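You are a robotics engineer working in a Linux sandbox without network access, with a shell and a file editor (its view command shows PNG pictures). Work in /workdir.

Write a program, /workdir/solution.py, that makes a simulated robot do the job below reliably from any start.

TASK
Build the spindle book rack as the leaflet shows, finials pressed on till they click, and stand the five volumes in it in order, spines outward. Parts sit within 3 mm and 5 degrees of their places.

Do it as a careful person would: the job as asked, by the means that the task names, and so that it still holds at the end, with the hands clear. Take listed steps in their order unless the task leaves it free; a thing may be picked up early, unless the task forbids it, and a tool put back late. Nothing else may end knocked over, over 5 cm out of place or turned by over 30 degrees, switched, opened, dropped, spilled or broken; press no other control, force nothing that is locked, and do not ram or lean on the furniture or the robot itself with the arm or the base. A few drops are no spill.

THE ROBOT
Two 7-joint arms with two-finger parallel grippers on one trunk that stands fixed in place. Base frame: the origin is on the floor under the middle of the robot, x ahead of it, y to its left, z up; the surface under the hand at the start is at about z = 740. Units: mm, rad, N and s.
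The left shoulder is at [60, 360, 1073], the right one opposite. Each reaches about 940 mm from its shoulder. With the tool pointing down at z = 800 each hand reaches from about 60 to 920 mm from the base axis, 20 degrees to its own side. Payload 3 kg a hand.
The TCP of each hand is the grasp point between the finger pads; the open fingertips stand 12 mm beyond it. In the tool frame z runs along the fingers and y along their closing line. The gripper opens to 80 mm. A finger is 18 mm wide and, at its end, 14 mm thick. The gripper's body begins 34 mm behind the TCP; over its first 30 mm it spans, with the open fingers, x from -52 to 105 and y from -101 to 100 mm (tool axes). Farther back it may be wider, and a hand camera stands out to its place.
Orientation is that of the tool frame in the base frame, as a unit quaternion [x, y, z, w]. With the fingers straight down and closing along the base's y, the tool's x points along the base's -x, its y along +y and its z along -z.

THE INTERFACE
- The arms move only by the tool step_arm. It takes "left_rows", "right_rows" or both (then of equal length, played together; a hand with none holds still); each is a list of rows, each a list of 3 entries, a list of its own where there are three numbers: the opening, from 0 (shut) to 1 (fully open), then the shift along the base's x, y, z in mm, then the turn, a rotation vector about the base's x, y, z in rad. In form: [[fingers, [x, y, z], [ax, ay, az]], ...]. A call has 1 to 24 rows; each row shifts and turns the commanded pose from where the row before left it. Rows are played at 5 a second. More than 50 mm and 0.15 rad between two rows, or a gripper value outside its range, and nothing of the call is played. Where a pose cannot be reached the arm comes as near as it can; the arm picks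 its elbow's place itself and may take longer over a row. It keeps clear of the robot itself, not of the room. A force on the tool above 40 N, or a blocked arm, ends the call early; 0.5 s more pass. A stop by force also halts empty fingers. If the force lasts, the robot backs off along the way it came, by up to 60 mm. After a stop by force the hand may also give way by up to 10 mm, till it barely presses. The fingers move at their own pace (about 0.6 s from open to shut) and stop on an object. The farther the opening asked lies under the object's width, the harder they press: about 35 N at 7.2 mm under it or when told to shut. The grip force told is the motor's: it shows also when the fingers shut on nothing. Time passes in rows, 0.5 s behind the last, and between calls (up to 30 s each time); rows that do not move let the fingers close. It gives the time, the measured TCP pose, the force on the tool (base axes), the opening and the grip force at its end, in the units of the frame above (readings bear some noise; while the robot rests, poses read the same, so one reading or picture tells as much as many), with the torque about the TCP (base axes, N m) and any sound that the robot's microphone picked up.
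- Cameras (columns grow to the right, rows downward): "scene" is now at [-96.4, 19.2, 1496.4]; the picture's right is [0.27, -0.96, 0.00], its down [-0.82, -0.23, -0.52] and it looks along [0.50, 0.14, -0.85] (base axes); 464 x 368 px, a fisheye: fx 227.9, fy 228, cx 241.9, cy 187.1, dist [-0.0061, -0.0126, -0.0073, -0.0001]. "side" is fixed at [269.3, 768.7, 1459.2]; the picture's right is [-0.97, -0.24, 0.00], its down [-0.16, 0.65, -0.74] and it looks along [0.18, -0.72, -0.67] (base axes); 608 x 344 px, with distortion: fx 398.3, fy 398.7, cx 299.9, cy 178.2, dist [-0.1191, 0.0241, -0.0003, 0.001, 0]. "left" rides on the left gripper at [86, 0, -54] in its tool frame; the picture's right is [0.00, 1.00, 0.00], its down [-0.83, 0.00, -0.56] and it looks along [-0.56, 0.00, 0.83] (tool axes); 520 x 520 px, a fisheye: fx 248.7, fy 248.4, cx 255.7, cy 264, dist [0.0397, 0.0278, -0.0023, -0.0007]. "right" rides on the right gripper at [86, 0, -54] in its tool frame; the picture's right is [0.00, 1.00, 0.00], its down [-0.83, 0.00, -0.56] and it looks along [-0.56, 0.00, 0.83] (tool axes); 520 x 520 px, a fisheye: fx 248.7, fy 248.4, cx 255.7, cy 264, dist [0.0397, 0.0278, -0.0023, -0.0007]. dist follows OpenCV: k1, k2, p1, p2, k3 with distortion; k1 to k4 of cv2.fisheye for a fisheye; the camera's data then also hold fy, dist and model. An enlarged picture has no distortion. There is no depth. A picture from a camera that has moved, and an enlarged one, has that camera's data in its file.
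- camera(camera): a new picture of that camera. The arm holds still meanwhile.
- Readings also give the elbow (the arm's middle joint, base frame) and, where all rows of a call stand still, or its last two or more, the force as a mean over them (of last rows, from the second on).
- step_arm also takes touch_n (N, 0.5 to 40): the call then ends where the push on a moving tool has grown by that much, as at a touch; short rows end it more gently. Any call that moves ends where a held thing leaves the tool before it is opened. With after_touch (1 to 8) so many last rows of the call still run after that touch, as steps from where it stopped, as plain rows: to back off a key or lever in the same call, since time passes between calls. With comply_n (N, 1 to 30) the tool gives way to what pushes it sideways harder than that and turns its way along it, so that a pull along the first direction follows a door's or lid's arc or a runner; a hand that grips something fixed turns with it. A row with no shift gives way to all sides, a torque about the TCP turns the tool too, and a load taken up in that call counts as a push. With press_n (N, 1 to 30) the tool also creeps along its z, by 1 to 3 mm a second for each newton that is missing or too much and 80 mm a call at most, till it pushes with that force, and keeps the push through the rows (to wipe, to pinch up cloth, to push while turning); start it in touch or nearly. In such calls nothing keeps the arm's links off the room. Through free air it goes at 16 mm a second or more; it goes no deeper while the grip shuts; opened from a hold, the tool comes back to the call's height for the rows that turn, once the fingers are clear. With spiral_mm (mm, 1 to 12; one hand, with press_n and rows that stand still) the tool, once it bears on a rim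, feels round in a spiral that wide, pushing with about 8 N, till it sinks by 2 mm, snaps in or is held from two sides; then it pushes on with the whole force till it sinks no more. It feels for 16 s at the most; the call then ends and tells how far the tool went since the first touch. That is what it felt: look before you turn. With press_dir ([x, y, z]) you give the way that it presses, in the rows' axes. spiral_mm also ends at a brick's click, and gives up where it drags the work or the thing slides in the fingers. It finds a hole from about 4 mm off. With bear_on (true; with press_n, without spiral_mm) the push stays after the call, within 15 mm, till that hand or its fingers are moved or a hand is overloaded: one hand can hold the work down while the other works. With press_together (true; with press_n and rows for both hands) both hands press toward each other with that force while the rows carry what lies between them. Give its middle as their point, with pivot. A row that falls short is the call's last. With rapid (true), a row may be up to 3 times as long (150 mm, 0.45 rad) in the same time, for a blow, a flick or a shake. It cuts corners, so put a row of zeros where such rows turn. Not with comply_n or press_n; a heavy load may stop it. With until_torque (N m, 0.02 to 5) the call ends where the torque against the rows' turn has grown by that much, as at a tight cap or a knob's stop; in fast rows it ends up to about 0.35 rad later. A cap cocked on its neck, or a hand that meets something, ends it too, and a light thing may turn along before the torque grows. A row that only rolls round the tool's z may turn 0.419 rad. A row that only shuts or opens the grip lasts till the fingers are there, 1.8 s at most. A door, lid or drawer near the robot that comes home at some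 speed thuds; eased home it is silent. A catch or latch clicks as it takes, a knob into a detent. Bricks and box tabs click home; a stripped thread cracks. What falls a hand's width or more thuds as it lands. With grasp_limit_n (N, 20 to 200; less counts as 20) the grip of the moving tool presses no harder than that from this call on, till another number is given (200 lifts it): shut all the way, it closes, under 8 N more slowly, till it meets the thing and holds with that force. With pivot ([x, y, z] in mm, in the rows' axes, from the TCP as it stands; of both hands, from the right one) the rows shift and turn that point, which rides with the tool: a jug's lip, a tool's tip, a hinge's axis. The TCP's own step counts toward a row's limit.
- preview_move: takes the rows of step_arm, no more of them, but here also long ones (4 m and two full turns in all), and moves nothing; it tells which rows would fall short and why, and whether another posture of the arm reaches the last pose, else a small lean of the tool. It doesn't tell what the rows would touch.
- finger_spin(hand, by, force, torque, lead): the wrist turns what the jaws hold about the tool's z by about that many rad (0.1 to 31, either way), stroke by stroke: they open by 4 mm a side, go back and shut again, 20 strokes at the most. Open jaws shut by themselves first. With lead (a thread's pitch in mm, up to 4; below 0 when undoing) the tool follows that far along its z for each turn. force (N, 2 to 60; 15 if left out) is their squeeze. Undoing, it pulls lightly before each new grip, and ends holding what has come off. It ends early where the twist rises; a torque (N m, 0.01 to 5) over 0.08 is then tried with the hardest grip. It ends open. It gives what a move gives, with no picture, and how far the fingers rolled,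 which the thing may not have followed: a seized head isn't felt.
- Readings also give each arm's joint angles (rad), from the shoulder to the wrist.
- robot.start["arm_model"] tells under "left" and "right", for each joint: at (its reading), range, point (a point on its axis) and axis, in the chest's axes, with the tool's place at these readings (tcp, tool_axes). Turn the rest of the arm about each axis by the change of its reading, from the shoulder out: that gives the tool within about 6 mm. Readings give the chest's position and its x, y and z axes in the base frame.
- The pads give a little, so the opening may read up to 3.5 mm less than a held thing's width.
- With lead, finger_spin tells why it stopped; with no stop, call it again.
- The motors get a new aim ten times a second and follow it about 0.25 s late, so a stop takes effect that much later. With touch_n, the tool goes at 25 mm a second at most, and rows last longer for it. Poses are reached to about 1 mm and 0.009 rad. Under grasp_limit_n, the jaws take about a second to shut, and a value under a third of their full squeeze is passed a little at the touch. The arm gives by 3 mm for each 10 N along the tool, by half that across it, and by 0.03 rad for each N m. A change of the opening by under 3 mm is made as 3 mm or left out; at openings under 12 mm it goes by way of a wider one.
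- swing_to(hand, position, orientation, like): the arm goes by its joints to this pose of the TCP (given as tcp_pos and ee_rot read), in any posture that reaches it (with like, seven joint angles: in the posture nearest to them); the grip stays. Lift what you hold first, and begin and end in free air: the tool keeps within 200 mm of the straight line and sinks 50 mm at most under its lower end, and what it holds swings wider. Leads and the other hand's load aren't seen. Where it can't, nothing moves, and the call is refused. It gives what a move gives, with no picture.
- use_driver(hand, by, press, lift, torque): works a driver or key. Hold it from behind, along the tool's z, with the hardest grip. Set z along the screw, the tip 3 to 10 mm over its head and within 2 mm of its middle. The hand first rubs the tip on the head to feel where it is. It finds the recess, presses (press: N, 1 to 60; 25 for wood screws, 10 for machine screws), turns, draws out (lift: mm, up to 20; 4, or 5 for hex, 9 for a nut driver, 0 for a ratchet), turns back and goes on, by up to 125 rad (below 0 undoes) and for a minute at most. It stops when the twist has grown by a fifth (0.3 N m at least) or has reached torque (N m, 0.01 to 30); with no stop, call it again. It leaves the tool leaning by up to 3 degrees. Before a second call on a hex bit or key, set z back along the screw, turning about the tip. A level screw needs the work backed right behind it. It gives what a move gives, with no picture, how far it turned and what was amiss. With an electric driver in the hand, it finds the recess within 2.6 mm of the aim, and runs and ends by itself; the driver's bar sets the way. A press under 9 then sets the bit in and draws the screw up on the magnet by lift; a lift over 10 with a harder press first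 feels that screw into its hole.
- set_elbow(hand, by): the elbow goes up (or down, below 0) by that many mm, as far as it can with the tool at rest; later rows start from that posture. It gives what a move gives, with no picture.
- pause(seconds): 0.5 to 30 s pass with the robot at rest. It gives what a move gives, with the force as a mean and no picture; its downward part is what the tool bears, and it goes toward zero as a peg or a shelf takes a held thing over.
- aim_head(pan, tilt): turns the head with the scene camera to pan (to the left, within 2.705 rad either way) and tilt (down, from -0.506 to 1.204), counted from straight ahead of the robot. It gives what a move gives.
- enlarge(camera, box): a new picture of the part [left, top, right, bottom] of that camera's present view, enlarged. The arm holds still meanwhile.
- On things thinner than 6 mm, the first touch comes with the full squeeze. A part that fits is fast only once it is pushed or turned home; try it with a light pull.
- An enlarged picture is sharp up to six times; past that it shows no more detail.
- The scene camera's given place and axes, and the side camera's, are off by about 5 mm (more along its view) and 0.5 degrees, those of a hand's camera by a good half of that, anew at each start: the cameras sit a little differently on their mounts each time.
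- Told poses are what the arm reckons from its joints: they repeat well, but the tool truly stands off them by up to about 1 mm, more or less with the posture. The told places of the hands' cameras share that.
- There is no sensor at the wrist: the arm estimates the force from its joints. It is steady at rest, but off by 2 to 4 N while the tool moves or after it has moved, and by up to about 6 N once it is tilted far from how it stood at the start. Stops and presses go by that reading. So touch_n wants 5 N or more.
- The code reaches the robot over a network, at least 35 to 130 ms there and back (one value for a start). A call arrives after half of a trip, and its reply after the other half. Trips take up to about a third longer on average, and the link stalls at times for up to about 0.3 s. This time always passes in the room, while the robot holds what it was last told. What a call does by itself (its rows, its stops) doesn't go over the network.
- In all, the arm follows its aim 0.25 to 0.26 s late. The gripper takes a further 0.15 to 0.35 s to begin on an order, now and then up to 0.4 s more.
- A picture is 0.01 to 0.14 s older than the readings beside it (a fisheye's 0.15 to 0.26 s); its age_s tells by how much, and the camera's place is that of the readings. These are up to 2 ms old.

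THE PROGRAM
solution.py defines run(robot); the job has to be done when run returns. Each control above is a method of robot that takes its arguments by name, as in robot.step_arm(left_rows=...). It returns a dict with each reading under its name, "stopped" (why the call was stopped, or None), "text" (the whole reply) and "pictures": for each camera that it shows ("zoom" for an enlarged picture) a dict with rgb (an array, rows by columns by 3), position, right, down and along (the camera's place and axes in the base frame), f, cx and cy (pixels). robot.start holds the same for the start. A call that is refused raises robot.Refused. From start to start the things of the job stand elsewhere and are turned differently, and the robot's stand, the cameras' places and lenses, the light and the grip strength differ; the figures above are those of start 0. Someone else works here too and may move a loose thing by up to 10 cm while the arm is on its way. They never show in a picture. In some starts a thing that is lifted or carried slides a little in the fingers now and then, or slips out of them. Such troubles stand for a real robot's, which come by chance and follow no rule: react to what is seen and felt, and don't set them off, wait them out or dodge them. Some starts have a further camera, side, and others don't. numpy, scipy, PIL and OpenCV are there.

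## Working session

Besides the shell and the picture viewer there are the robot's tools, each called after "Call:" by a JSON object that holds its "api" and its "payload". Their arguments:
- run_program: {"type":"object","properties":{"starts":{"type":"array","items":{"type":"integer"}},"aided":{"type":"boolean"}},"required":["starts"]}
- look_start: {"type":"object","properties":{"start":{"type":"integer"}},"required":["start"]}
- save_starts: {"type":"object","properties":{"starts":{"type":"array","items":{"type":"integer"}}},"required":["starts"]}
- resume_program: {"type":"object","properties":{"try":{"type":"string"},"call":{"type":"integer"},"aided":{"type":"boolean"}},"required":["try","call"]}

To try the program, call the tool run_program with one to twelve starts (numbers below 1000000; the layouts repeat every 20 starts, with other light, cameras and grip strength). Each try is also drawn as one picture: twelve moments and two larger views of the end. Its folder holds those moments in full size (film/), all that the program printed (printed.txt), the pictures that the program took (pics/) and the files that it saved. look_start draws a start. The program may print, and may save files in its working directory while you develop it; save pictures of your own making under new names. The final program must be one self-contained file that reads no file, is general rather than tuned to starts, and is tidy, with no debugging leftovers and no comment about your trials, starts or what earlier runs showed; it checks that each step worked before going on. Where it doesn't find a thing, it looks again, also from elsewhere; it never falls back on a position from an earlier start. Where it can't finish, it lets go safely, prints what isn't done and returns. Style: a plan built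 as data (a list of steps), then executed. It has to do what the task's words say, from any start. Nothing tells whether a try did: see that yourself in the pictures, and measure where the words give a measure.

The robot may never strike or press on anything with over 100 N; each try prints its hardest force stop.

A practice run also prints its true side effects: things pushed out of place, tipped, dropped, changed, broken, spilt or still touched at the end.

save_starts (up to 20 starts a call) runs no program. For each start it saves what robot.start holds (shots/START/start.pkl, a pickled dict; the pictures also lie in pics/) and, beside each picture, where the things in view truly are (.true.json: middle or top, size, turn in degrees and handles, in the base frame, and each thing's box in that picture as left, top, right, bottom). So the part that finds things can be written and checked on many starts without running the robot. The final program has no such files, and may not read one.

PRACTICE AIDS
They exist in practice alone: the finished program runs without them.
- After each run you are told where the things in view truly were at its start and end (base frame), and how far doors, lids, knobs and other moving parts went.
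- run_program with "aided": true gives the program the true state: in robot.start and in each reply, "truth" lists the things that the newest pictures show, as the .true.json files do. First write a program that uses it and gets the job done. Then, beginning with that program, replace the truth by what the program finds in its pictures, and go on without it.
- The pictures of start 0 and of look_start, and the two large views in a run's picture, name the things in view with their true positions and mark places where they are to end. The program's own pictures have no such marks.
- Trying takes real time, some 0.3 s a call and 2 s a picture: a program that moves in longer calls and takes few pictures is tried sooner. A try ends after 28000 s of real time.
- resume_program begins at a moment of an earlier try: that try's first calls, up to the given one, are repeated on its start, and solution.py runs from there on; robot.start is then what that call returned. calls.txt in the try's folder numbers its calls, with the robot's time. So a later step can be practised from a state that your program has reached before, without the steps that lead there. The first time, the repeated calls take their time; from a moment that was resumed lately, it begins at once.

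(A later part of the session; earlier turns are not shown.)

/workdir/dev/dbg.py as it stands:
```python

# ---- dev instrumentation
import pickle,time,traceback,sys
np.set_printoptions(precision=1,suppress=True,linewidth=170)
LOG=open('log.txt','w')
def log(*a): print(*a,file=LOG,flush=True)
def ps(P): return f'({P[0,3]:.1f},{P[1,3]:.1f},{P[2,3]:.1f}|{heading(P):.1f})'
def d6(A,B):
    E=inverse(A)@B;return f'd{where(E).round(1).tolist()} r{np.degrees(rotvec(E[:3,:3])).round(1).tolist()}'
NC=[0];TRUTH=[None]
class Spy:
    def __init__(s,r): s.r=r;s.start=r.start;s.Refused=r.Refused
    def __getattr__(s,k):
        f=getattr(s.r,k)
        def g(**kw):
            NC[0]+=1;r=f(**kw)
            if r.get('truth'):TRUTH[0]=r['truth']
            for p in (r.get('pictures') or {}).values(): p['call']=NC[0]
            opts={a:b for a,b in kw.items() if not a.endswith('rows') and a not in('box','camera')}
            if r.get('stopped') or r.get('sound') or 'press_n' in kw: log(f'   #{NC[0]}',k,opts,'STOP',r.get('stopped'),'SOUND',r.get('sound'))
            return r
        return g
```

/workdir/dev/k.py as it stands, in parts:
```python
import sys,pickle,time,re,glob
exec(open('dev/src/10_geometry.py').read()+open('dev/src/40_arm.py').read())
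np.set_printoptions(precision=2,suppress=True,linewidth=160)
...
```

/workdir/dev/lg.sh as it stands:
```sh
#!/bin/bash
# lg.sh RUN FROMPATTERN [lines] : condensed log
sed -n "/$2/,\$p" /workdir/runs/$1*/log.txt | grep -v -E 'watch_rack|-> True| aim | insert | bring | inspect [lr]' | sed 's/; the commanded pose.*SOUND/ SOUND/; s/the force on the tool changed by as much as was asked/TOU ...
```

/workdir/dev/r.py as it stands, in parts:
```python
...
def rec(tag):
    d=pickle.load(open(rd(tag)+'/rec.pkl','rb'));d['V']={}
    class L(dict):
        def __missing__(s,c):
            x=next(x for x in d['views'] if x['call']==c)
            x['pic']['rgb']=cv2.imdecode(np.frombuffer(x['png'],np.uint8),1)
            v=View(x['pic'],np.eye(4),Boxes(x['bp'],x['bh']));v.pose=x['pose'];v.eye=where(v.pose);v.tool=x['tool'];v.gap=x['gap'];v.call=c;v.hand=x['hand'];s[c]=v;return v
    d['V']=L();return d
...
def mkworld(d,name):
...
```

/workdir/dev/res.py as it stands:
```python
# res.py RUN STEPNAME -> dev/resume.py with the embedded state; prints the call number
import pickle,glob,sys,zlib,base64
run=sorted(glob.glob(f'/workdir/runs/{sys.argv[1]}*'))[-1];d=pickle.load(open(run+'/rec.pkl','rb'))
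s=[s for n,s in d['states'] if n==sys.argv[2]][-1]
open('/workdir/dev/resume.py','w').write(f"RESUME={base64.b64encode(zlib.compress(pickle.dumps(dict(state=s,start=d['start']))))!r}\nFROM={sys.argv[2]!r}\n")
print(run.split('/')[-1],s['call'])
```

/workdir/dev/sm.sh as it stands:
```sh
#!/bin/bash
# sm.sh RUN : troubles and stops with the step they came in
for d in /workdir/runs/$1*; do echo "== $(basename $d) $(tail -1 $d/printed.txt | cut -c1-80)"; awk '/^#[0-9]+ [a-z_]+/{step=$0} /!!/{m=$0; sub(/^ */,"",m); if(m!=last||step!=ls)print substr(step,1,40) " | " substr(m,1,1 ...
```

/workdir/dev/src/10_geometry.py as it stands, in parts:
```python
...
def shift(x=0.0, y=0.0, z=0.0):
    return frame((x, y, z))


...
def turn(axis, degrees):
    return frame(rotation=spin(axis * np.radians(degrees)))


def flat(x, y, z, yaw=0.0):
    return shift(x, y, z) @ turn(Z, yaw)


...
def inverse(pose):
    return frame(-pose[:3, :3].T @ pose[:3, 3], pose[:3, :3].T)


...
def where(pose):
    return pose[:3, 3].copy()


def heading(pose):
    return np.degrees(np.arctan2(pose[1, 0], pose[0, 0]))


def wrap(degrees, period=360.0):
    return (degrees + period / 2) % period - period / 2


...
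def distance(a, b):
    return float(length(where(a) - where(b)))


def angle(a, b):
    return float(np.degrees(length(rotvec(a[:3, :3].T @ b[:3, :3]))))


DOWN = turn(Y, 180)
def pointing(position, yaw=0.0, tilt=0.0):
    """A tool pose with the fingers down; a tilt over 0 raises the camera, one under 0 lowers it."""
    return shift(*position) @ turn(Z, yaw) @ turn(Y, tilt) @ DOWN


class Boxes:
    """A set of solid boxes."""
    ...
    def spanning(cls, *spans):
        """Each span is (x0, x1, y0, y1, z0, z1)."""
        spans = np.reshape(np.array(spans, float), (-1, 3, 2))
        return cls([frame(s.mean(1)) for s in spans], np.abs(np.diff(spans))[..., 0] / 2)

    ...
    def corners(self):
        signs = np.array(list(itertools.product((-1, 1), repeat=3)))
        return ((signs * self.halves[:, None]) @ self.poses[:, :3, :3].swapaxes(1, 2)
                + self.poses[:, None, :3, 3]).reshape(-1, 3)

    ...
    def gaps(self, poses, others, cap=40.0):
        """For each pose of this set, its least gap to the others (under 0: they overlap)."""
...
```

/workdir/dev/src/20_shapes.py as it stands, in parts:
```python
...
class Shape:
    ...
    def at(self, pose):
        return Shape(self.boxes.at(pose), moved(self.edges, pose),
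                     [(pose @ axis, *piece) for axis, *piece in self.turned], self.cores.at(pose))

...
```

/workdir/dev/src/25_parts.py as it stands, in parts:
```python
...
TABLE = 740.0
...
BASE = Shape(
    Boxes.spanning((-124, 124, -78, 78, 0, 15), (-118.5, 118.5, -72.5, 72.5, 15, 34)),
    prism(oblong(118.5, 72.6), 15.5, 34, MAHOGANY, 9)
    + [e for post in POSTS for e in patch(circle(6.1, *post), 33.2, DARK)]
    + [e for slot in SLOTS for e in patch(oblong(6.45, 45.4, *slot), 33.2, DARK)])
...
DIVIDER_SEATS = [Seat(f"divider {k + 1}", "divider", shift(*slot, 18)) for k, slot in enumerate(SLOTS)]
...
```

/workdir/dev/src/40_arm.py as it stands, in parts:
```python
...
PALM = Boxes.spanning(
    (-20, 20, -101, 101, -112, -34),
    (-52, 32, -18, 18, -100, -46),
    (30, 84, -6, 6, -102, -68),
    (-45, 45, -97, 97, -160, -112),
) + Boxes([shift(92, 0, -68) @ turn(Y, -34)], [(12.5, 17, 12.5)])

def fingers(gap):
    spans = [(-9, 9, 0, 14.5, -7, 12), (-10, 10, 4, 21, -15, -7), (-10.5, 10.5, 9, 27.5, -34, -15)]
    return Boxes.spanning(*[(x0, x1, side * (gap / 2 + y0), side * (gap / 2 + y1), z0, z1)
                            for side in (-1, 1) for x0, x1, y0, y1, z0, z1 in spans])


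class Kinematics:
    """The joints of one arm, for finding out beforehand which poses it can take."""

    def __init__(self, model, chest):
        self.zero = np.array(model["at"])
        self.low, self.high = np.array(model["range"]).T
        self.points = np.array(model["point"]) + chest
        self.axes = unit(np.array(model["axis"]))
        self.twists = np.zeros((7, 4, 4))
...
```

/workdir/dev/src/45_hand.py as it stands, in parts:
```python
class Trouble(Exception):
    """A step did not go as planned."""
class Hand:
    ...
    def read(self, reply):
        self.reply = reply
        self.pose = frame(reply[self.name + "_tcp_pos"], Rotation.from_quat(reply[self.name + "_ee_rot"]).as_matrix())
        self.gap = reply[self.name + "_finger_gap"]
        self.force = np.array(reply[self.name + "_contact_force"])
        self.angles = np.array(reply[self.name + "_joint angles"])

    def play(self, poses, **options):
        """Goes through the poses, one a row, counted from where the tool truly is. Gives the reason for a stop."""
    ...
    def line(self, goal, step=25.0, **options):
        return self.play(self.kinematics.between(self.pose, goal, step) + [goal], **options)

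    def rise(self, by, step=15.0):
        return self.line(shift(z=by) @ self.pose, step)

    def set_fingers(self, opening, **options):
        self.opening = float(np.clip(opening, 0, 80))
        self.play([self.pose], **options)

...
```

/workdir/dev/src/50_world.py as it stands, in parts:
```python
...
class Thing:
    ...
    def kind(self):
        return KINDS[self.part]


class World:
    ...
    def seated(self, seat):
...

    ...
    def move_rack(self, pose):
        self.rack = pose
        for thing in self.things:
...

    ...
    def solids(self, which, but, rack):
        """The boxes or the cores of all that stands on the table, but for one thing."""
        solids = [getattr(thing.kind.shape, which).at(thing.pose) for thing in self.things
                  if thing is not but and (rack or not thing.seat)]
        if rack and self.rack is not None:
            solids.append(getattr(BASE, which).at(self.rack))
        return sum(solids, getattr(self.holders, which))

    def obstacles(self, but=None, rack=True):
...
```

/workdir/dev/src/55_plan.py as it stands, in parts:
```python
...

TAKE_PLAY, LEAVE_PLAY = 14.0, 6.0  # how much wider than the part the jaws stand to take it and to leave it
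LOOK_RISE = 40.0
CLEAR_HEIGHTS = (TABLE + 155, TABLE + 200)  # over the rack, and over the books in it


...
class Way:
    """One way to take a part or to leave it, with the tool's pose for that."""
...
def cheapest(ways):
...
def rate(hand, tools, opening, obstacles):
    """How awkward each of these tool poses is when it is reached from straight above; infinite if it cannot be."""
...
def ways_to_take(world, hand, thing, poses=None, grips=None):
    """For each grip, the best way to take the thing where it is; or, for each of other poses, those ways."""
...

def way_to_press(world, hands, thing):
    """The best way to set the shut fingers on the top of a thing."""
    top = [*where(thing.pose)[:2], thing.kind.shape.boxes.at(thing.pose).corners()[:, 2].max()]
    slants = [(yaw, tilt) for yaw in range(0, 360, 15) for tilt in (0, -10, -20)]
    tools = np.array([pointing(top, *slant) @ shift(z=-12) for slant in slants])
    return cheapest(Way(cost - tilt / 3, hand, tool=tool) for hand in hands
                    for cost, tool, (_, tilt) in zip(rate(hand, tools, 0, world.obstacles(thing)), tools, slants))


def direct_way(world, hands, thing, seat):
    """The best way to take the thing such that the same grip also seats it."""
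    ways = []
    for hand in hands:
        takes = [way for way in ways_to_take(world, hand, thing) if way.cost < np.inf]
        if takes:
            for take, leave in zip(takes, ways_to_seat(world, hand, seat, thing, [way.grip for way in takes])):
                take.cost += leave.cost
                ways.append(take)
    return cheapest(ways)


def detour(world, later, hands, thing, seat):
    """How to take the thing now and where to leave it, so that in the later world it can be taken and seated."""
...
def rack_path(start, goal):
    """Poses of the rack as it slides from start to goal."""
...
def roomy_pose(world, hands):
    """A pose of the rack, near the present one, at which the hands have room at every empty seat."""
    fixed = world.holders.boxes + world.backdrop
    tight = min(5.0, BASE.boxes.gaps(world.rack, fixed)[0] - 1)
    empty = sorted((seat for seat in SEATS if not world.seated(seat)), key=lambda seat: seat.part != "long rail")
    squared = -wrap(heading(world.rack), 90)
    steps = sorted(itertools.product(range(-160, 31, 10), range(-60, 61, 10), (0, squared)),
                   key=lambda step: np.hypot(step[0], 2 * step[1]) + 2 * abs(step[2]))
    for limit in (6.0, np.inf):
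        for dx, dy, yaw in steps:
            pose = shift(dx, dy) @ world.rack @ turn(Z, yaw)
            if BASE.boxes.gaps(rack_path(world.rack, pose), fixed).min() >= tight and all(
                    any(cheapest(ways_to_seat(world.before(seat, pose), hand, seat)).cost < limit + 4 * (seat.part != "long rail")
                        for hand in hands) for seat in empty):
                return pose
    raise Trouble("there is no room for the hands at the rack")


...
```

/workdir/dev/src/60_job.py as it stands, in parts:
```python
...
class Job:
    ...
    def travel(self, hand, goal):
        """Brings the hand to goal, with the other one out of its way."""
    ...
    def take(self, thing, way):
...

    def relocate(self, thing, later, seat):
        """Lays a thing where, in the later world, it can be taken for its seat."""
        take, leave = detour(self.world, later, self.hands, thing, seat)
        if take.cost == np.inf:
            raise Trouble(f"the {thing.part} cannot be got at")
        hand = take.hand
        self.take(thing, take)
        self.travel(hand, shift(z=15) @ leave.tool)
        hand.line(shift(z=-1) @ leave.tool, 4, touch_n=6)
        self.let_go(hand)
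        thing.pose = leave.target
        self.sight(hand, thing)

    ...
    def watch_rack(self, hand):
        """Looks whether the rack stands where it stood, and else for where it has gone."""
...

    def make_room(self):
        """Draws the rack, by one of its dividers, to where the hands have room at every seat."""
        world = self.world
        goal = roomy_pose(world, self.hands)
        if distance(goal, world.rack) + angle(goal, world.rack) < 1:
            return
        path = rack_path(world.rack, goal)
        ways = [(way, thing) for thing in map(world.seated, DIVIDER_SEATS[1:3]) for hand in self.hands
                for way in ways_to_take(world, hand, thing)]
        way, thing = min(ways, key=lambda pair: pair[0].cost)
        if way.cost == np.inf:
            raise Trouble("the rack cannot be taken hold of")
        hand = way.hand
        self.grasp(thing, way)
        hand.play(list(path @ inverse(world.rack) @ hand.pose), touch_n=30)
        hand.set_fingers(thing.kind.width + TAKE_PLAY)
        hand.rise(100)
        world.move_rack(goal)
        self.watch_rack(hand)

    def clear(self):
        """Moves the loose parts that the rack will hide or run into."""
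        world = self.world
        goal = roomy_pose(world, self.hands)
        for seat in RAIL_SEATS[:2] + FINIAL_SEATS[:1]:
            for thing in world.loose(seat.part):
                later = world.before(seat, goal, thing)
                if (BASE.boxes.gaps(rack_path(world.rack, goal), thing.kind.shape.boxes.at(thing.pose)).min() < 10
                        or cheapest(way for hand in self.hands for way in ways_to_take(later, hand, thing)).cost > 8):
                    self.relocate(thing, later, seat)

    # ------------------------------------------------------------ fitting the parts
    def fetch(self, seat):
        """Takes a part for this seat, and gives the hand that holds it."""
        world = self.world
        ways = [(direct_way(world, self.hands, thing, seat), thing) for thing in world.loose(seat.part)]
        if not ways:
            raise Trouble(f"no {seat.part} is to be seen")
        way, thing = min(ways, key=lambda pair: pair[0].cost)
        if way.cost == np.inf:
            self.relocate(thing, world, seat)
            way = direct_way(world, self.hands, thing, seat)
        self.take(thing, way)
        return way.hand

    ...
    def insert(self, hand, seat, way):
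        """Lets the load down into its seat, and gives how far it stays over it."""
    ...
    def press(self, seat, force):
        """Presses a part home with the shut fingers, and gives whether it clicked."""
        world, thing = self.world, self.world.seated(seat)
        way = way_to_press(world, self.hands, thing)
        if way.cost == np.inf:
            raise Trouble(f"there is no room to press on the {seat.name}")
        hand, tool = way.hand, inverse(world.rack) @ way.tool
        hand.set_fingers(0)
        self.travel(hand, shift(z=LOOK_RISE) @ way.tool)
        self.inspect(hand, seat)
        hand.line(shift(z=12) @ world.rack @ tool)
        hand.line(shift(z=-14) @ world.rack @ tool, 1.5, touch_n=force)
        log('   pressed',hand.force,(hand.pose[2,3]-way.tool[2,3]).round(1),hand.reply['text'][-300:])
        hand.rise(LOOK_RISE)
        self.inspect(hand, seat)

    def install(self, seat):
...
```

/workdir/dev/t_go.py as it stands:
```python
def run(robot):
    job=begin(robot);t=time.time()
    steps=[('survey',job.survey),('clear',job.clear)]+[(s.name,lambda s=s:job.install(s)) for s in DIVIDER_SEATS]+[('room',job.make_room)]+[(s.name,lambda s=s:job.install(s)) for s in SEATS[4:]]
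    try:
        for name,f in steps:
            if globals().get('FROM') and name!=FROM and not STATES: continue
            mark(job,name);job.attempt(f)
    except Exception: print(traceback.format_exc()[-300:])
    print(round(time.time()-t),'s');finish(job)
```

```bash
cd /workdir; sed -i 's/^TAKE_PLAY, LEAVE_PLAY = 14.0, 6.0/TAKE_PLAY, LEAVE_PLAY = 9.0, 6.0/' dev/src/55_plan.py; python3 dev/res.py 018_start44 room;  dev/build.sh dev/dbg.py dev/t_main.py dev/resume.py dev/t_go.py; dev/sm.sh 018
```

```text
018_start44 145
1716 solution.py
== 018_start41 64 s
#42 clear | !! the finial cannot be got at
== 018_start44 146 s
#145 make_room | !! the rack cannot be taken hold of
== 018_start51 166 s
#177 make_room | !! the rack cannot be taken hold of
```

Call:
{"api": "resume_program", "payload": {"try": "018_start44", "call": 145, "aided": true}}

```text
start 44: the program ran to its end; ended at 251 s after 0 calls; force stops 0; side effects: none; picture: runs/019_start44/film.png
truly, at the start (base frame, mm): rack base middle [531.0, 10.0, 757.0], turned -86.0 degrees; spindle middle [597.0, -169.0, 796.0], turned -6.0 degrees; spindle middle [592.0, -219.0, 796.0], turned -6.0 degrees; spindle middle [587.0, -268.0, 796.0], turned -6.0 degrees; spindle middle [582.0, -318.0, 796.0], turned -6.0 degrees; long rail middle [408.0, 46.0, 747.0], turned -85.0 degrees; short rail middle [321.0, 140.0, 747.0], turned 169.0 degrees; short rail middle [302.0, -346.0, 747.0], turned -7.0 degrees; divider middle [459.0, -204.0, 784.0], turned -90.0 degrees; divider middle [459.0, -252.0, 784.0], turned -90.0 degrees; divider middle [459.0, -300.0, 784.0], turned -90.0 degrees; divider middle [459.0, -348.0, 784.0], turned -90.0 degrees; red volume middle [557.0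, 336.0, 817.0], turned -89.0 degrees; blue volume middle [424.0, 234.0, 817.0], turned -89.0 degrees; yellow volume middle [559.0, 270.0, 817.0], turned -89.0 degrees; green volume middle [561.0, 204.0, 817.0], turned -89.0 degrees
truly, at the end (base frame, mm): rack base middle [531.0, 10.0, 757.0], turned -86.0 degrees; spindle middle [597.0, -169.0, 796.0], turned -6.0 degrees; spindle middle [592.0, -219.0, 796.0], turned -6.0 degrees; spindle middle [587.0, -268.0, 796.0], turned -6.0 degrees; spindle middle [582.0, -318.0, 796.0], turned -6.0 degrees; long rail middle [499.0, -520.0, 747.0], turned 150.0 degrees; short rail middle [321.0, 140.0, 747.0], turned 169.0 degrees; short rail middle [302.0, -346.0, 747.0], turned -7.0 degrees; divider middle [519.0, 69.0, 796.0], turned -86.0 degrees; divider middle [522.0, 30.0, 796.0], turned -86.0 degrees; divider middle [524.0, -10.0, 796.0], turned -86.0 degrees; divider middle [527.0, -50.0, 796.0], turned -86.0 degrees; red volume middle [557.0, 336.0, 817.0], turned -89.0 degrees; blue volume middle [424.0, 234.0, 817.0], turned -89.0 degrees; yellow volume middle [559.0, 270.0, 817.0], turned -89.0 degrees; green volume middle [561.0, 204.0, 817.0], turned -89.0 degrees
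e "solution.py", line 1362, in attempt
    return step(*arguments)
  File "solution.py", line 1639, in g
    try: r=f(*a,**k)
           ~^^^^^^^^
  File "solution.py", line 1464, in make_room
    raise Trouble("the rack cannot be taken hold of")
<run_path>.Trouble: the rack cannot be taken hold of

11 s
```

```bash
cd /workdir; python3 - <<'E'
p='dev/src/40_arm.py';s=open(p).read()
a=s.index('def fingers(gap)');b=s.index('class Kinematics')
s=s[:a]+'''FINGER = (Boxes.spanning((-9, 9, 0, 14.5, -7, 12), (-10.5, 10.5, 12, 27.5, -34, -23))
          + Boxes([shift(0, 16.4, -18.4) @ turn(X, 38)], [(10, 5.5, 10.2)]))


def fingers(gap):
    return FINGER.at(shift(y=gap / 2)) + FINGER.at(turn(Z, 180) @ shift(y=gap / 2))


'''+s[b:]
open(p,'w').write(s)
p='dev/src/60_job.py';s=open(p).read()
a=s.index('    def relocate(');b=s.index('        hand = take.hand')
s=s[:a]+'''    def relocate(self, thing, take, leave):
        """Lays a thing down elsewhere."""
'''+s[b:]
s=s.replace('''                    self.relocate(thing, later, seat)
''','''                    take, leave = detour(world, later, self.hands, thing, seat)
                    if take.cost < np.inf:
                        self.relocate(thing, take, leave)
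''')
s=s.replace('''            self.relocate(thing, world, seat)
''','''            take, leave = detour(world, world, self.hands, thing, seat)
            if take.cost == np.inf:
                raise Trouble(f"the {thing.part} cannot be got at")
            self.relocate(thing, take, leave)
''')
open(p,'w').write(s)
E
cat > tmp/t5.py <<'E'
import sys,time,json;sys.path.insert(0,'/workdir/dev')
from r import *
print(fingers(0)[2:3].corners()[:4])
d=rec('018_start44');W,hands=mkworld(d,'room')
for h in hands:
  for s in DIVIDER_SEATS[1:3]: print([round(float(w.cost),1) for w in ways_to_take(W,h,W.seated(s))])
E
python3 tmp/t5.py; dev/build.sh dev/dbg.py dev/t_main.py dev/resume.py dev/t_go.py
```

```text
[[-10.    18.35 -29.82]
 [-10.     5.79 -13.75]
 [-10.    27.01 -23.05]
 [-10.    14.45  -6.98]]
[4.8, 7.5, inf, 7.4, 3.8, 6.1, 11.1, 5.9]
[4.7, 7.4, inf, 7.3, 3.7, 6.0, 11.9, 5.9]
[4.7, 7.5, inf, 7.3, 3.7, 6.1, 13.2, 5.9]
[4.8, 7.6, inf, 7.4, 3.8, 6.1, 12.1, 5.9]
1720 solution.py
```

Call:
{"api": "resume_program", "payload": {"try": "018_start44", "call": 145, "aided": true}}

```text
start 44: the program ran to its end; ended at 409 s after 104 calls; force stops 0; side effects: none; picture: runs/020_start44/film.png
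truly, at the start (base frame, mm): rack base middle [531.0, 10.0, 757.0], turned -86.0 degrees; spindle middle [597.0, -169.0, 796.0], turned -6.0 degrees; spindle middle [592.0, -219.0, 796.0], turned -6.0 degrees; spindle middle [587.0, -268.0, 796.0], turned -6.0 degrees; spindle middle [582.0, -318.0, 796.0], turned -6.0 degrees; long rail middle [408.0, 46.0, 747.0], turned -85.0 degrees; short rail middle [321.0, 140.0, 747.0], turned 169.0 degrees; short rail middle [302.0, -346.0, 747.0], turned -7.0 degrees; divider middle [459.0, -204.0, 784.0], turned -90.0 degrees; divider middle [459.0, -252.0, 784.0], turned -90.0 degrees; divider middle [459.0, -300.0, 784.0], turned -90.0 degrees; divider middle [459.0, -348.0, 784.0], turned -90.0 degrees; red volume middle [557.0, 336.0, 817.0], turned -89.0 degrees; blue volume middle [424.0, 234.0, 817.0], turned -89.0 degrees; yellow volume middle [559.0, 270.0, 817.0], turned -89.0 degrees; green volume middle [561.0, 204.0, 817.0], turned -89.0 degrees
truly, at the end (base frame, mm): rack base middle [531.0, 10.0, 757.0], turned -86.0 degrees; spindle middle [481.0, -95.0, 808.0], turned 19.0 degrees; spindle middle [467.0, 108.0, 808.0], turned 34.0 degrees; spindle middle [593.0, -88.0, 808.0], turned -11.0 degrees; spindle middle [579.0, 116.0, 808.0], turned 20.0 degrees; long rail middle [499.0, -520.0, 747.0], turned 150.0 degrees; short rail middle [321.0, 140.0, 747.0], turned 169.0 degrees; short rail middle [302.0, -346.0, 747.0], turned -7.0 degrees; divider middle [519.0, 69.0, 796.0], turned -86.0 degrees; divider middle [517.0, 29.0, 802.0], turned -86.0 degrees; divider middle [524.0, -10.0, 796.0], turned -86.0 degrees; divider middle [527.0, -50.0, 796.0], turned -86.0 degrees; red volume middle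 [557.0, 336.0, 817.0], turned -89.0 degrees; blue volume middle [424.0, 234.0, 817.0], turned -89.0 degrees; yellow volume middle [559.0, 270.0, 817.0], turned -89.0 degrees; green volume middle [561.0, 204.0, 817.0], turned -89.0 degrees
 for hand in self.hands if hand.load), None) or self.fetch(seat)
                                                                     ~~~~~~~~~~^^^^^^
  File "solution.py", line 1497, in fetch
    raise Trouble(f"the {thing.part} cannot be got at")
<run_path>.Trouble: the long rail cannot be got at

87 s
```

```bash
cd /workdir; dev/lg.sh 020 make_room 34
```

```text
#145 make_room
 #145 roomy_pose
  -> (499.2,9.9,739.8|-85.8)  
 #145 grasp divider(519.8,28.8,757.8|-85.8) Way[left c3.7 [520.0, 29.0, 828.0] yaw4 lean[0.0, -0.0] rel0.0]
  resting @150 s0.73 d[2.0, 0.3, 0.2] r[0.0, 0.0, 0.1]
  -> None gap11.4 
  re_rack @157 s0.21 d[2.7, 1.3, 0.2] r[0.0, 0.0, -0.4] T[31.8, 0.1, 0.2] y-0 t0
  nd_rack @159 s0.69 d[2.0, 1.3, -0.3] r[0.0, 0.0, -0.0]
  -> False  
#159 install back left spindle
 #159 grasp spindle(581.1,-319.1,748.0|84.3) Way[right c6.4 [581.0, -319.0, 842.0] yaw9 lean[0.0, 0.0] rel0.0]
  resting @164 s0.64 d[0.4, 0.9, 0.2] r[0.0, 0.0, -0.0]
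  -> None gap7.0 
  load @170 s0.66 d[0.7, -0.8, -0.7] r[-0.2, -0.1, 0.0] T[-0.3, 0.1, 0.6] y0 t0
   re_rack @171 s0.65 d[0.2, 1.5, -0.5] r[0.0, 0.0, 0.1] T[0.5, 0.8, 0.5] y-0 t0
  -> Way[right c4.0 [578.0, 114.0, 862.0] yaw34 lean[-0.0, 0.0] rel7]  
  load @174 s0.66 d[-0.2, 0.4, 0.6] r[0.1, 0.0, -0.0] T[0.3, 0.2, 0.2] y0 t0
  re_rack @174 s0.69 d[-2.1, 0.7, 0.2] r[0.0, 0.0, 0.4] T[-0.7, -0.9, 0.3] y-0 t0
  load @176 s0.69 d[-0.4, 0.0, -0.2] r[-0.1, 0.1, -0.0] T[0.4, -0.2, 0.3] y-0 t0
  re_rack @176 s0.72 d[0.9, -1.1, 0.0] r[0.0, 0.0, 0.1] T[0.0, 0.2, 0.3] y-1 t0
  load @178 s0.68 d[-0.3, 0.0, -0.1] r[0.1, 0.1, -0.0] T[0.8, -0.4, 0.6] y-0 t1
  re_rack @178 s0.69 d[-0.3, -0.0, 0.1] r[0.0, 0.0, 0.2] T[-0.3, 0.1, 0.1] y-1 t0
  -> 6.25 F[-2.1, -1.7, 0.6] gap7.0 
  re_rack @183 s0.65 d[0.2, -0.1, 0.0] r[0.0, 0.0, -0.4] T[0.5, -0.0, 0.1] y-0 t0
  inspect @183 s0.60 d[-0.3, -0.1, -0.0] r[-0.1, 0.2, -0.0] T[0.4, 0.5, 0.1] y16 t0
  -> (-0.3,-0.1,-0.0|-0.0)  
#183 install back right spindle
 #183 grasp spindle(586.1,-269.3,748.0|84.3) Way[right c3.0 [586.0, -269.0, 835.0] yaw9 lean[0.0, 0.0] rel0.0]
  resting @187 s0.65 d[0.3, 0.8, -0.3] r[0.0, 0.0, -0.0]
  -> None gap7.3 
  load @193 s0.68 d[-0.3, -0.6, 0.2] r[0.1, 0.3, 0.0] T[0.4, 0.5, 0.7] y0 t0
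   re_rack @194 s0.58 d[1.0, -1.0, -0.2] r[0.0, 0.0, -0.2] T[1.4, 1.0, 0.3] y-0 t0
  -> Way[right c1.7 [594.0, -87.0, 848.0] yaw4 lean[0.0, 0.0] rel1]  
  load @197 s0.63 d[0.2, 0.2, -0.4] r[-0.0, -0.1, 0.0] T[0.2, 0.5, 0.3] y-0 t1
```

```bash
cd /workdir; python3 - <<'E'
p='dev/src/55_plan.py';s=open(p).read()
a=s.index('def way_to_press');b=s.index('def direct_way')
s=s[:a]+'''def way_to_press(hands, spots, opening, obstacles, motions=(np.eye(4),)):
    """The best way to set the fingertips on one of the spots (level poses), and to follow the motions from there."""
    tilts = np.array([0, -10, -20, -30])
    tips = np.array([pointing((0, 0, 9 * abs(np.sin(np.radians(tilt)))), 0, tilt) @ shift(z=-12) for tilt in tilts])
    tools = np.array(spots)[:, None] @ tips
    ways = []
    for hand in hands:
        costs = rate(hand, np.array(motions)[:, None, None] @ tools, opening, obstacles).max(0) - tilts / 5
        ways.append(Way(costs.min(), hand, tool=tools.reshape(-1, 4, 4)[costs.argmin()]))
    return cheapest(ways)


def top_of(thing):
    return np.r_[where(thing.pose)[:2], thing.kind.shape.boxes.at(thing.pose).corners()[:, 2].max()]


'''+s[b:]
open(p,'w').write(s)
p='dev/src/50_world.py';s=open(p).read()
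s=s.replace("if rack and self.rack is not None:","if rack and self.rack is not None and but is not BASE:")
s=s.replace('but for one thing."""','but for one thing or the base."""')
open(p,'w').write(s)
p='dev/src/60_job.py';s=open(p).read()
a=s.index('    def make_room(');b=s.index('    def clear(')
s=s[:a]+'''    def slide(self, way, motions, force):
        """Bears down on a thing and draws it along the table."""
        hand = way.hand
        hand.line(shift(z=8) @ way.tool)
        if not hand.line(shift(z=-6) @ way.tool, 2, touch_n=8):
            raise Trouble("the fingers found nothing to bear on")
        hand.play([hand.pose] * 8, press_n=force, press_dir=[0, 0, -1])
        log('   bear',hand.force,hand.reply['text'][:200])
        hand.play(list(motions @ hand.pose), press_n=force, press_dir=[0, 0, -1])
        log('   slid',hand.force,hand.reply['text'][:200])
        hand.rise(100)

    def make_room(self):
        """Draws the rack to where the hands have room at every seat."""
        world = self.world
        goal = roomy_pose(world, self.hands)
        if distance(goal, world.rack) + angle(goal, world.rack) < 1:
            return
        motions = rack_path(world.rack, goal) @ inverse(world.rack)
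        spots = [world.rack @ flat(0, v, 34, yaw) for v in (0, -63, 55) for yaw in (90, -90)]
        way = way_to_press(self.hands, spots, 64, world.obstacles(BASE), [np.eye(4), motions[-1]])
        if way.cost == np.inf:
            raise Trouble("there is no room to bear on the base")
        way.hand.set_fingers(64)
        self.travel(way.hand, shift(z=80) @ way.tool)
        if not self.watch_rack(way.hand):
            raise Trouble("the rack is not where it was")
        self.slide(way, motions, 22)
        world.move_rack(goal)
        self.watch_rack(way.hand)

'''+s[b:]
s=s.replace("way = way_to_press(world, self.hands, thing)","way = way_to_press(self.hands, [flat(*top_of(thing), yaw) for yaw in range(0, 360, 15)], 0, world.obstacles(thing))")
open(p,'w').write(s)
p='dev/t_go.py';s=open(p).read()
s=s.replace("('clear',job.clear)]+[(s.name,lambda s=s:job.install(s)) for s in DIVIDER_SEATS]+[('room',job.make_room)]","('clear',job.clear),('room',job.make_room)]").replace("SEATS[4:]","SEATS")
open(p,'w').write(s)
E
python3 dev/res.py 018_start44 'divider 1'; sed -i "s/^FROM=.*/FROM='room'/" dev/resume.py; dev/build.sh dev/dbg.py dev/t_main.py dev/resume.py dev/t_go.py
```

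```text
018_start44 58
1738 solution.py
```

Call:
{"api": "resume_program", "payload": {"try": "018_start44", "call": 58, "aided": true}}

```text
start 44: the program ran to its end; ended at 402 s after 189 calls; force stops 0; side effects: none; picture: runs/021_start44/film.png
truly, at the start (base frame, mm): rack base middle [531.0, 10.0, 757.0], turned -86.0 degrees; spindle middle [597.0, -169.0, 796.0], turned -6.0 degrees; spindle middle [592.0, -219.0, 796.0], turned -6.0 degrees; spindle middle [587.0, -268.0, 796.0], turned -6.0 degrees; spindle middle [582.0, -318.0, 796.0], turned -6.0 degrees; long rail middle [408.0, 46.0, 747.0], turned -85.0 degrees; short rail middle [321.0, 140.0, 747.0], turned 169.0 degrees; short rail middle [302.0, -346.0, 747.0], turned -7.0 degrees; divider middle [459.0, -204.0, 784.0], turned -90.0 degrees; divider middle [459.0, -252.0, 784.0], turned -90.0 degrees; divider middle [459.0, -300.0, 784.0], turned -90.0 degrees; divider middle [459.0, -348.0, 784.0], turned -90.0 degrees; red volume middle [557.0, 336.0, 817.0], turned -89.0 degrees; blue volume middle [424.0, 234.0, 817.0], turned -89.0 degrees; yellow volume middle [559.0, 270.0, 817.0], turned -89.0 degrees; green volume middle [561.0, 204.0, 817.0], turned -89.0 degrees
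truly, at the end (base frame, mm): rack base middle [531.0, 10.0, 757.0], turned -86.0 degrees; spindle middle [482.0, -95.0, 808.0], turned 19.0 degrees; spindle middle [467.0, 108.0, 808.0], turned 34.0 degrees; spindle middle [594.0, -87.0, 808.0], turned -10.0 degrees; spindle middle [579.0, 116.0, 808.0], turned 19.0 degrees; long rail middle [499.0, -520.0, 747.0], turned 150.0 degrees; short rail middle [321.0, 140.0, 747.0], turned 169.0 degrees; short rail middle [302.0, -346.0, 747.0], turned -7.0 degrees; divider middle [518.0, 69.0, 796.0], turned -86.0 degrees; divider middle [521.0, 29.0, 796.0], turned -86.0 degrees; divider middle [524.0, -10.0, 796.0], turned -86.0 degrees; divider middle [527.0, -50.0, 796.0], turned -86.0 degrees; red volume middle [557.0, 336.0, 817.0], turned -89.0 degrees; blue volume middle [424.0, 234.0, 817.0], turned -89.0 degrees; yellow volume middle [559.0, 270.0, 817.0], turned -89.0 degrees; green volume middle [561.0, 204.0, 817.0], turned -89.0 degrees
 for hand in self.hands if hand.load), None) or self.fetch(seat)
                                                                     ~~~~~~~~~~^^^^^^
  File "solution.py", line 1515, in fetch
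    raise Trouble(f"the {thing.part} cannot be got at")
<run_path>.Trouble: the long rail cannot be got at

143 s
```

```bash
cd /workdir; dev/lg.sh 021 make_room 16 300
```

```text
#58 make_room
 #58 roomy_pose
  -> (499.5,10.4,740.0|-85.9)  
  re_rack @63 s0.89 d[0.9, -0.2, -0.5] r[0.0, 0.0, -0.1] T[1.7, 0.5, 0.5] y-0 t0
 #63 slide Way[right c1.5 [467.0, 6.0, 786.0] yaw4 lean[0.0, 0.0] rel0.0] 22
   #65 step_arm {'touch_n': 8} STOP stopped in row 8 (right hand): TOUCH SOUND None
   #66 step_arm {'press_n': 22, 'press_dir': [0, 0, -1]} STOP None SOUND None
   bear [-5.6 -7.8 22.3] time_s: 133.7
left_tcp_pos: [309.3, 480.2, 1080.6]
left_ee_rot: [-0.001, 1.0, 0.0, -0.001]
left_contact_force: [0.2, 1.2, -0.2]
left_mean force: [0.15, 1.18, -0.16]
left_ft_torque: [-0.28, 0.01, 0.03]
   #67 step_arm {'press_n': 22, 'press_dir': [0, 0, -1]} STOP None SOUND None
   slid [ 0.9 -1.4  1.7] time_s: 135.6
left_tcp_pos: [309.8, 480.2, 1080.4]
```

```bash
cd /workdir; sed -n '18,30p' runs/021_start44/log.txt | cut -c1-200; sed -n '58,72p' runs/021_start44/calls.txt | tr '\n' ';'; ls runs/021_start44
```

```text
left_tcp_pos: [309.8, 480.2, 1080.4]
left_ee_rot: [-0.001, 1.0, 0.0, -0.002]
left_contact_force: [-0.2, -0.2, 0.7]
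left_ft_torque: [-0.18, -0.07, 0.03]
left_finger_gap: 80.1
left_finger_
 #68 watch_rack right
  re_rack @69 s0.47 d[2.8, -0.9, -0.1] r[0.0, 0.0, -0.1] T[31.5, -0.4, 0.0] y-0 t0
  nd_rack @71 s0.89 d[-0.6, 1.5, -0.4] r[0.0, 0.0, 0.1]
  -> False  
#71 install divider 1
 #71 grasp divider(457.5,-205.1,746.0|90.4) Way[left c3.6 [457.0, -205.0, 811.0] yaw0 lean[0.0, 0.0] rel0.0]
  resting @77 s0.86 d[1.9, 0.6, 0.1] r[0.0, 0.0, 0.3]
58 116.4 s enlarge;59 119.6 s step_arm;60 125.0 s step_arm;61 125.8 s step_arm;62 128.0 s step_arm;63 128.0 s camera;64 129.4 s step_arm;65 131.5 s step_arm;66 133.7 s step_arm;67 135.6 s step_arm;68 137.8 s step_arm;69 137.9 s camera;70 140.9 s step_arm;71 140.9 s camera;72 143.6 s step_arm;calls.txt
film
film.png
log.txt
pics
printed.txt
rec.pkl
solution.py
```

```bash
cd /workdir; python3 - <<'E'
p='dev/src/55_plan.py';s=open(p).read()
a=s.index('def way_to_press');b=s.index('def direct_way')
s=s[:a]+'''def fingertips(tilt):
    """The tool's pose with the lowest edge of its fingertips level with the origin."""
    return pointing((0, 0, 9 * abs(np.sin(np.radians(tilt)))), 0, tilt) @ shift(z=-12)


def way_to_touch(hands, tools, opening, obstacles, motion=np.eye(4)):
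    """The best of these tool poses, for a hand that is then to follow the motion."""
    tools = np.array(tools)
    leans = np.degrees(np.arccos(np.clip(-tools[:, 2, 2], -1, 1)))
    ways = []
    for hand in hands:
        costs = rate(hand, np.array([tools, motion @ tools]), opening, obstacles).max(0) + leans / 5
        ways.append(Way(costs.min(), hand, tool=tools[costs.argmin()]))
    return cheapest(ways)


def way_to_press(world, hands, thing):
    """The best way to set the shut fingers on the top of a thing."""
    top = [*where(thing.pose)[:2], thing.kind.shape.boxes.at(thing.pose).corners()[:, 2].max()]
    tools = [flat(*top, yaw) @ fingertips(tilt) for yaw in range(0, 360, 15) for tilt in (0, -10, -20)]
    return way_to_touch(hands, tools, 0, world.obstacles(thing))


def far_side(rack):
    """The rack's frame, turned such that its y points away from the robot."""
    return rack if rack[0, 1] > 0 else rack @ turn(Z, 180)


def way_to_hook(world, hands, goal):
    """The best way to set the open fingers behind the base, to draw it to goal."""
    tools = [far_side(world.rack) @ flat(0, 72.6 + 9 + HOOK_PLAY - tilt / 5, 21, 90) @ fingertips(tilt)
             for tilt in range(0, -31, -5)]
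    return way_to_touch(hands, tools, 80, world.obstacles(BASE), goal @ inverse(world.rack))


'''+s[b:]
s=s.replace("LOOK_RISE = 40.0\n","LOOK_RISE = 40.0\nHOOK_PLAY = 3.0\n")
a=s.index('    squared = ');b=s.index('            if BASE.boxes.gaps(rack_path')
s=s[:a]+'''    far = far_side(world.rack)
    moves = {(ahead * drift, -ahead, 0, np.clip(-wrap(heading(far), 90), -1, 1) * ahead * twist)
             for ahead in range(0, 170, 10) for drift in (0, -0.2, 0.2) for twist in (0, 0.1)}
    for limit in (6.0, np.inf):
        for move in sorted(moves, key=lambda move: np.abs(move) @ (4, 1, 0, 4)):
            pose = far @ flat(*move) @ inverse(far) @ world.rack
'''+s[b:]
open(p,'w').write(s)
p='dev/src/60_job.py';s=open(p).read()
a=s.index('    def slide(');b=s.index('    def clear(')
s=s[:a]+'''    def make_room(self):
        """Draws the rack to where the hands have room at every seat."""
        world = self.world
        goal = roomy_pose(world, self.hands)
        if distance(goal, world.rack) < 1:
            return
        way = way_to_hook(world, self.hands, goal)
        if way.cost == np.inf:
            raise Trouble("there is no room for the fingers behind the base")
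        hand, hook = way.hand, inverse(world.rack) @ way.tool
        hand.set_fingers(80)
        self.travel(hand, shift(z=100) @ way.tool)
        if not self.watch_rack(hand):
            raise Trouble("the rack is not where it was")
        self.move(hand, shift(z=25) @ world.rack @ hook)
        if hand.line(world.rack @ hook, 5, touch_n=8):
            raise Trouble("the fingers met something behind the base")
        tools = rack_path(world.rack, shift(-HOOK_PLAY - 2) @ goal) @ hook
        hand.play(list(tools), touch_n=35)
        log('   slid',hand.force,where(hand.pose),where(tools[-1]))
        world.move_rack(shift(HOOK_PLAY + 2) @ flat(*where(hand.pose @ inverse(hook))[:2], TABLE, heading(goal)))
        hand.line(shift(HOOK_PLAY + 2) @ hand.pose)
        hand.rise(100)
        self.watch_rack(hand)

'''+s[b:]
s=s.replace("way = way_to_press(self.hands, [flat(*top_of(thing), yaw) for yaw in range(0, 360, 15)], 0, world.obstacles(thing))","way = way_to_press(world, self.hands, thing)")
open(p,'w').write(s)
E
cat > tmp/t3.py <<'E'
import sys,time;sys.path.insert(0,'/workdir/dev')
from w import *
for n in range(20):
    W,hands=world(n);t=time.time()
    try: P=roomy_pose(W,hands);r=(where(P)-where(W.rack)).round()[:2].tolist(),round(wrap(heading(P)-heading(W.rack)))
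    except Trouble as e: print(n,e);continue
    w=way_to_hook(W,hands,P)
    print(n,r,round(W.leaflet[0,3]-W.rack[0,3]),round(w.cost,1),round(angle(w.tool,DOWN)),round((PALM+fingers(80)).gaps(w.tool,W.obstacles(BASE))[0],1),end=' | ')
E
python3 tmp/t3.py; dev/build.sh dev/dbg.py dev/t_main.py dev/resume.py dev/t_go.py
```

```text
0 ([-20.0, 0.0], 0) 113 5.4 15 8.1 | 1 ([-0.0, -0.0], 0) 121 4.0 11 9.4 | 2 ([-30.0, 0.0], 0) 104 7.1 25 10.9 | 3 ([-20.0, 1.0], 0) 119 4.7 10 7.6 | 4 ([-30.0, -2.0], 0) 100 10.1 25 4.2 | 5 ([-20.0, -0.0], 0) 114 5.5 15 9.1 | 6 ([-40.0, 1.0], 0) 99 9.5 25 4.9 | 7 ([-20.0, 0.0], 0) 115 4.9 15 9.7 | 8 ([-20.0, 1.0], 0) 111 6.1 20 11.1 | 9 ([0.0, 0.0], 0) 138 1.6 1 16.2 | 10 ([0.0, 0.0], 0) 156 2.0 4 33.2 | 11 ([-30.0, 3.0], 0) 115 11.5 30 17.7 | 12 ([-10.0, -2.0], 0) 126 3.5 10 8.7 | 13 ([-30.0, 0.0], 0) 104 6.9 25 10.9 | 14 ([-30.0, 3.0], 0) 108 6.7 21 7.7 | 15 ([-20.0, 0.0], 0) 121 4.3 10 9.4 | 16 ([-20.0, -0.0], 0) 115 5.5 15 9.7 | 17 ([-90.0, -0.0], 0) 52 inf 0 -68.0 | 18 ([-10.0, 1.0], 0) 123 4.0 10 11.5 | 19 ([-10.0, 0.0], 0) 124 3.6 5 7.6 | 1752 solution.py
```

Call:
{"api": "resume_program", "payload": {"try": "018_start44", "call": 58, "aided": true}}

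```text
start 44: the program ran to its end; ended at 498 s after 253 calls; force stops 0; side effects: none; picture: runs/022_start44/film.png
truly, at the start (base frame, mm): rack base middle [531.0, 10.0, 757.0], turned -86.0 degrees; spindle middle [597.0, -169.0, 796.0], turned -6.0 degrees; spindle middle [592.0, -219.0, 796.0], turned -6.0 degrees; spindle middle [587.0, -268.0, 796.0], turned -6.0 degrees; spindle middle [582.0, -318.0, 796.0], turned -6.0 degrees; long rail middle [408.0, 46.0, 747.0], turned -85.0 degrees; short rail middle [321.0, 140.0, 747.0], turned 169.0 degrees; short rail middle [302.0, -346.0, 747.0], turned -7.0 degrees; divider middle [459.0, -204.0, 784.0], turned -90.0 degrees; divider middle [459.0, -252.0, 784.0], turned -90.0 degrees; divider middle [459.0, -300.0, 784.0], turned -90.0 degrees; divider middle [459.0, -348.0, 784.0], turned -90.0 degrees; red volume middle [557.0, 336.0, 817.0], turned -89.0 degrees; blue volume middle [424.0, 234.0, 817.0], turned -89.0 degrees; yellow volume middle [559.0, 270.0, 817.0], turned -89.0 degrees; green volume middle [561.0, 204.0, 817.0], turned -89.0 degrees
truly, at the end (base frame, mm): rack base middle [508.0, 9.0, 757.0], turned -86.0 degrees; spindle middle [458.0, -97.0, 808.0], turned 19.0 degrees; spindle middle [445.0, 107.0, 808.0], turned 34.0 degrees; spindle middle [570.0, -89.0, 808.0], turned 18.0 degrees; spindle middle [556.0, 114.0, 808.0], turned 34.0 degrees; long rail middle [564.0, 13.0, 839.0], turned -86.0 degrees; short rail middle [501.0, 110.0, 840.0], turned 94.0 degrees; short rail middle [302.0, -346.0, 747.0], turned -7.0 degrees; divider middle [495.0, 68.0, 796.0], turned -86.0 degrees; divider middle [498.0, 28.0, 796.0], turned -86.0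 degrees; divider middle [501.0, -11.0, 796.0], turned -86.0 degrees; divider middle [503.0, -51.0, 796.0], turned -86.0 degrees; red volume middle [557.0, 336.0, 817.0], turned -89.0 degrees; blue volume middle [424.0, 234.0, 817.0], turned -89.0 degrees; yellow volume middle [559.0, 270.0, 817.0], turned -89.0 degrees; green volume middle [561.0, 204.0, 817.0], turned -89.0 degrees
^^^^^^^^^^^^^^^^^^^^^^^^^^^^^^^^^
  File "solution.py", line 1309, in travel
    self.move(hand, goal)
    ~~~~~~~~~^^^^^^^^^^^^
  File "solution.py", line 1300, in move
    raise Trouble(f"the {hand.name} arm did not get there ({stopped})")
<run_path>.Trouble: the left arm did not get there (None)

195 s
```

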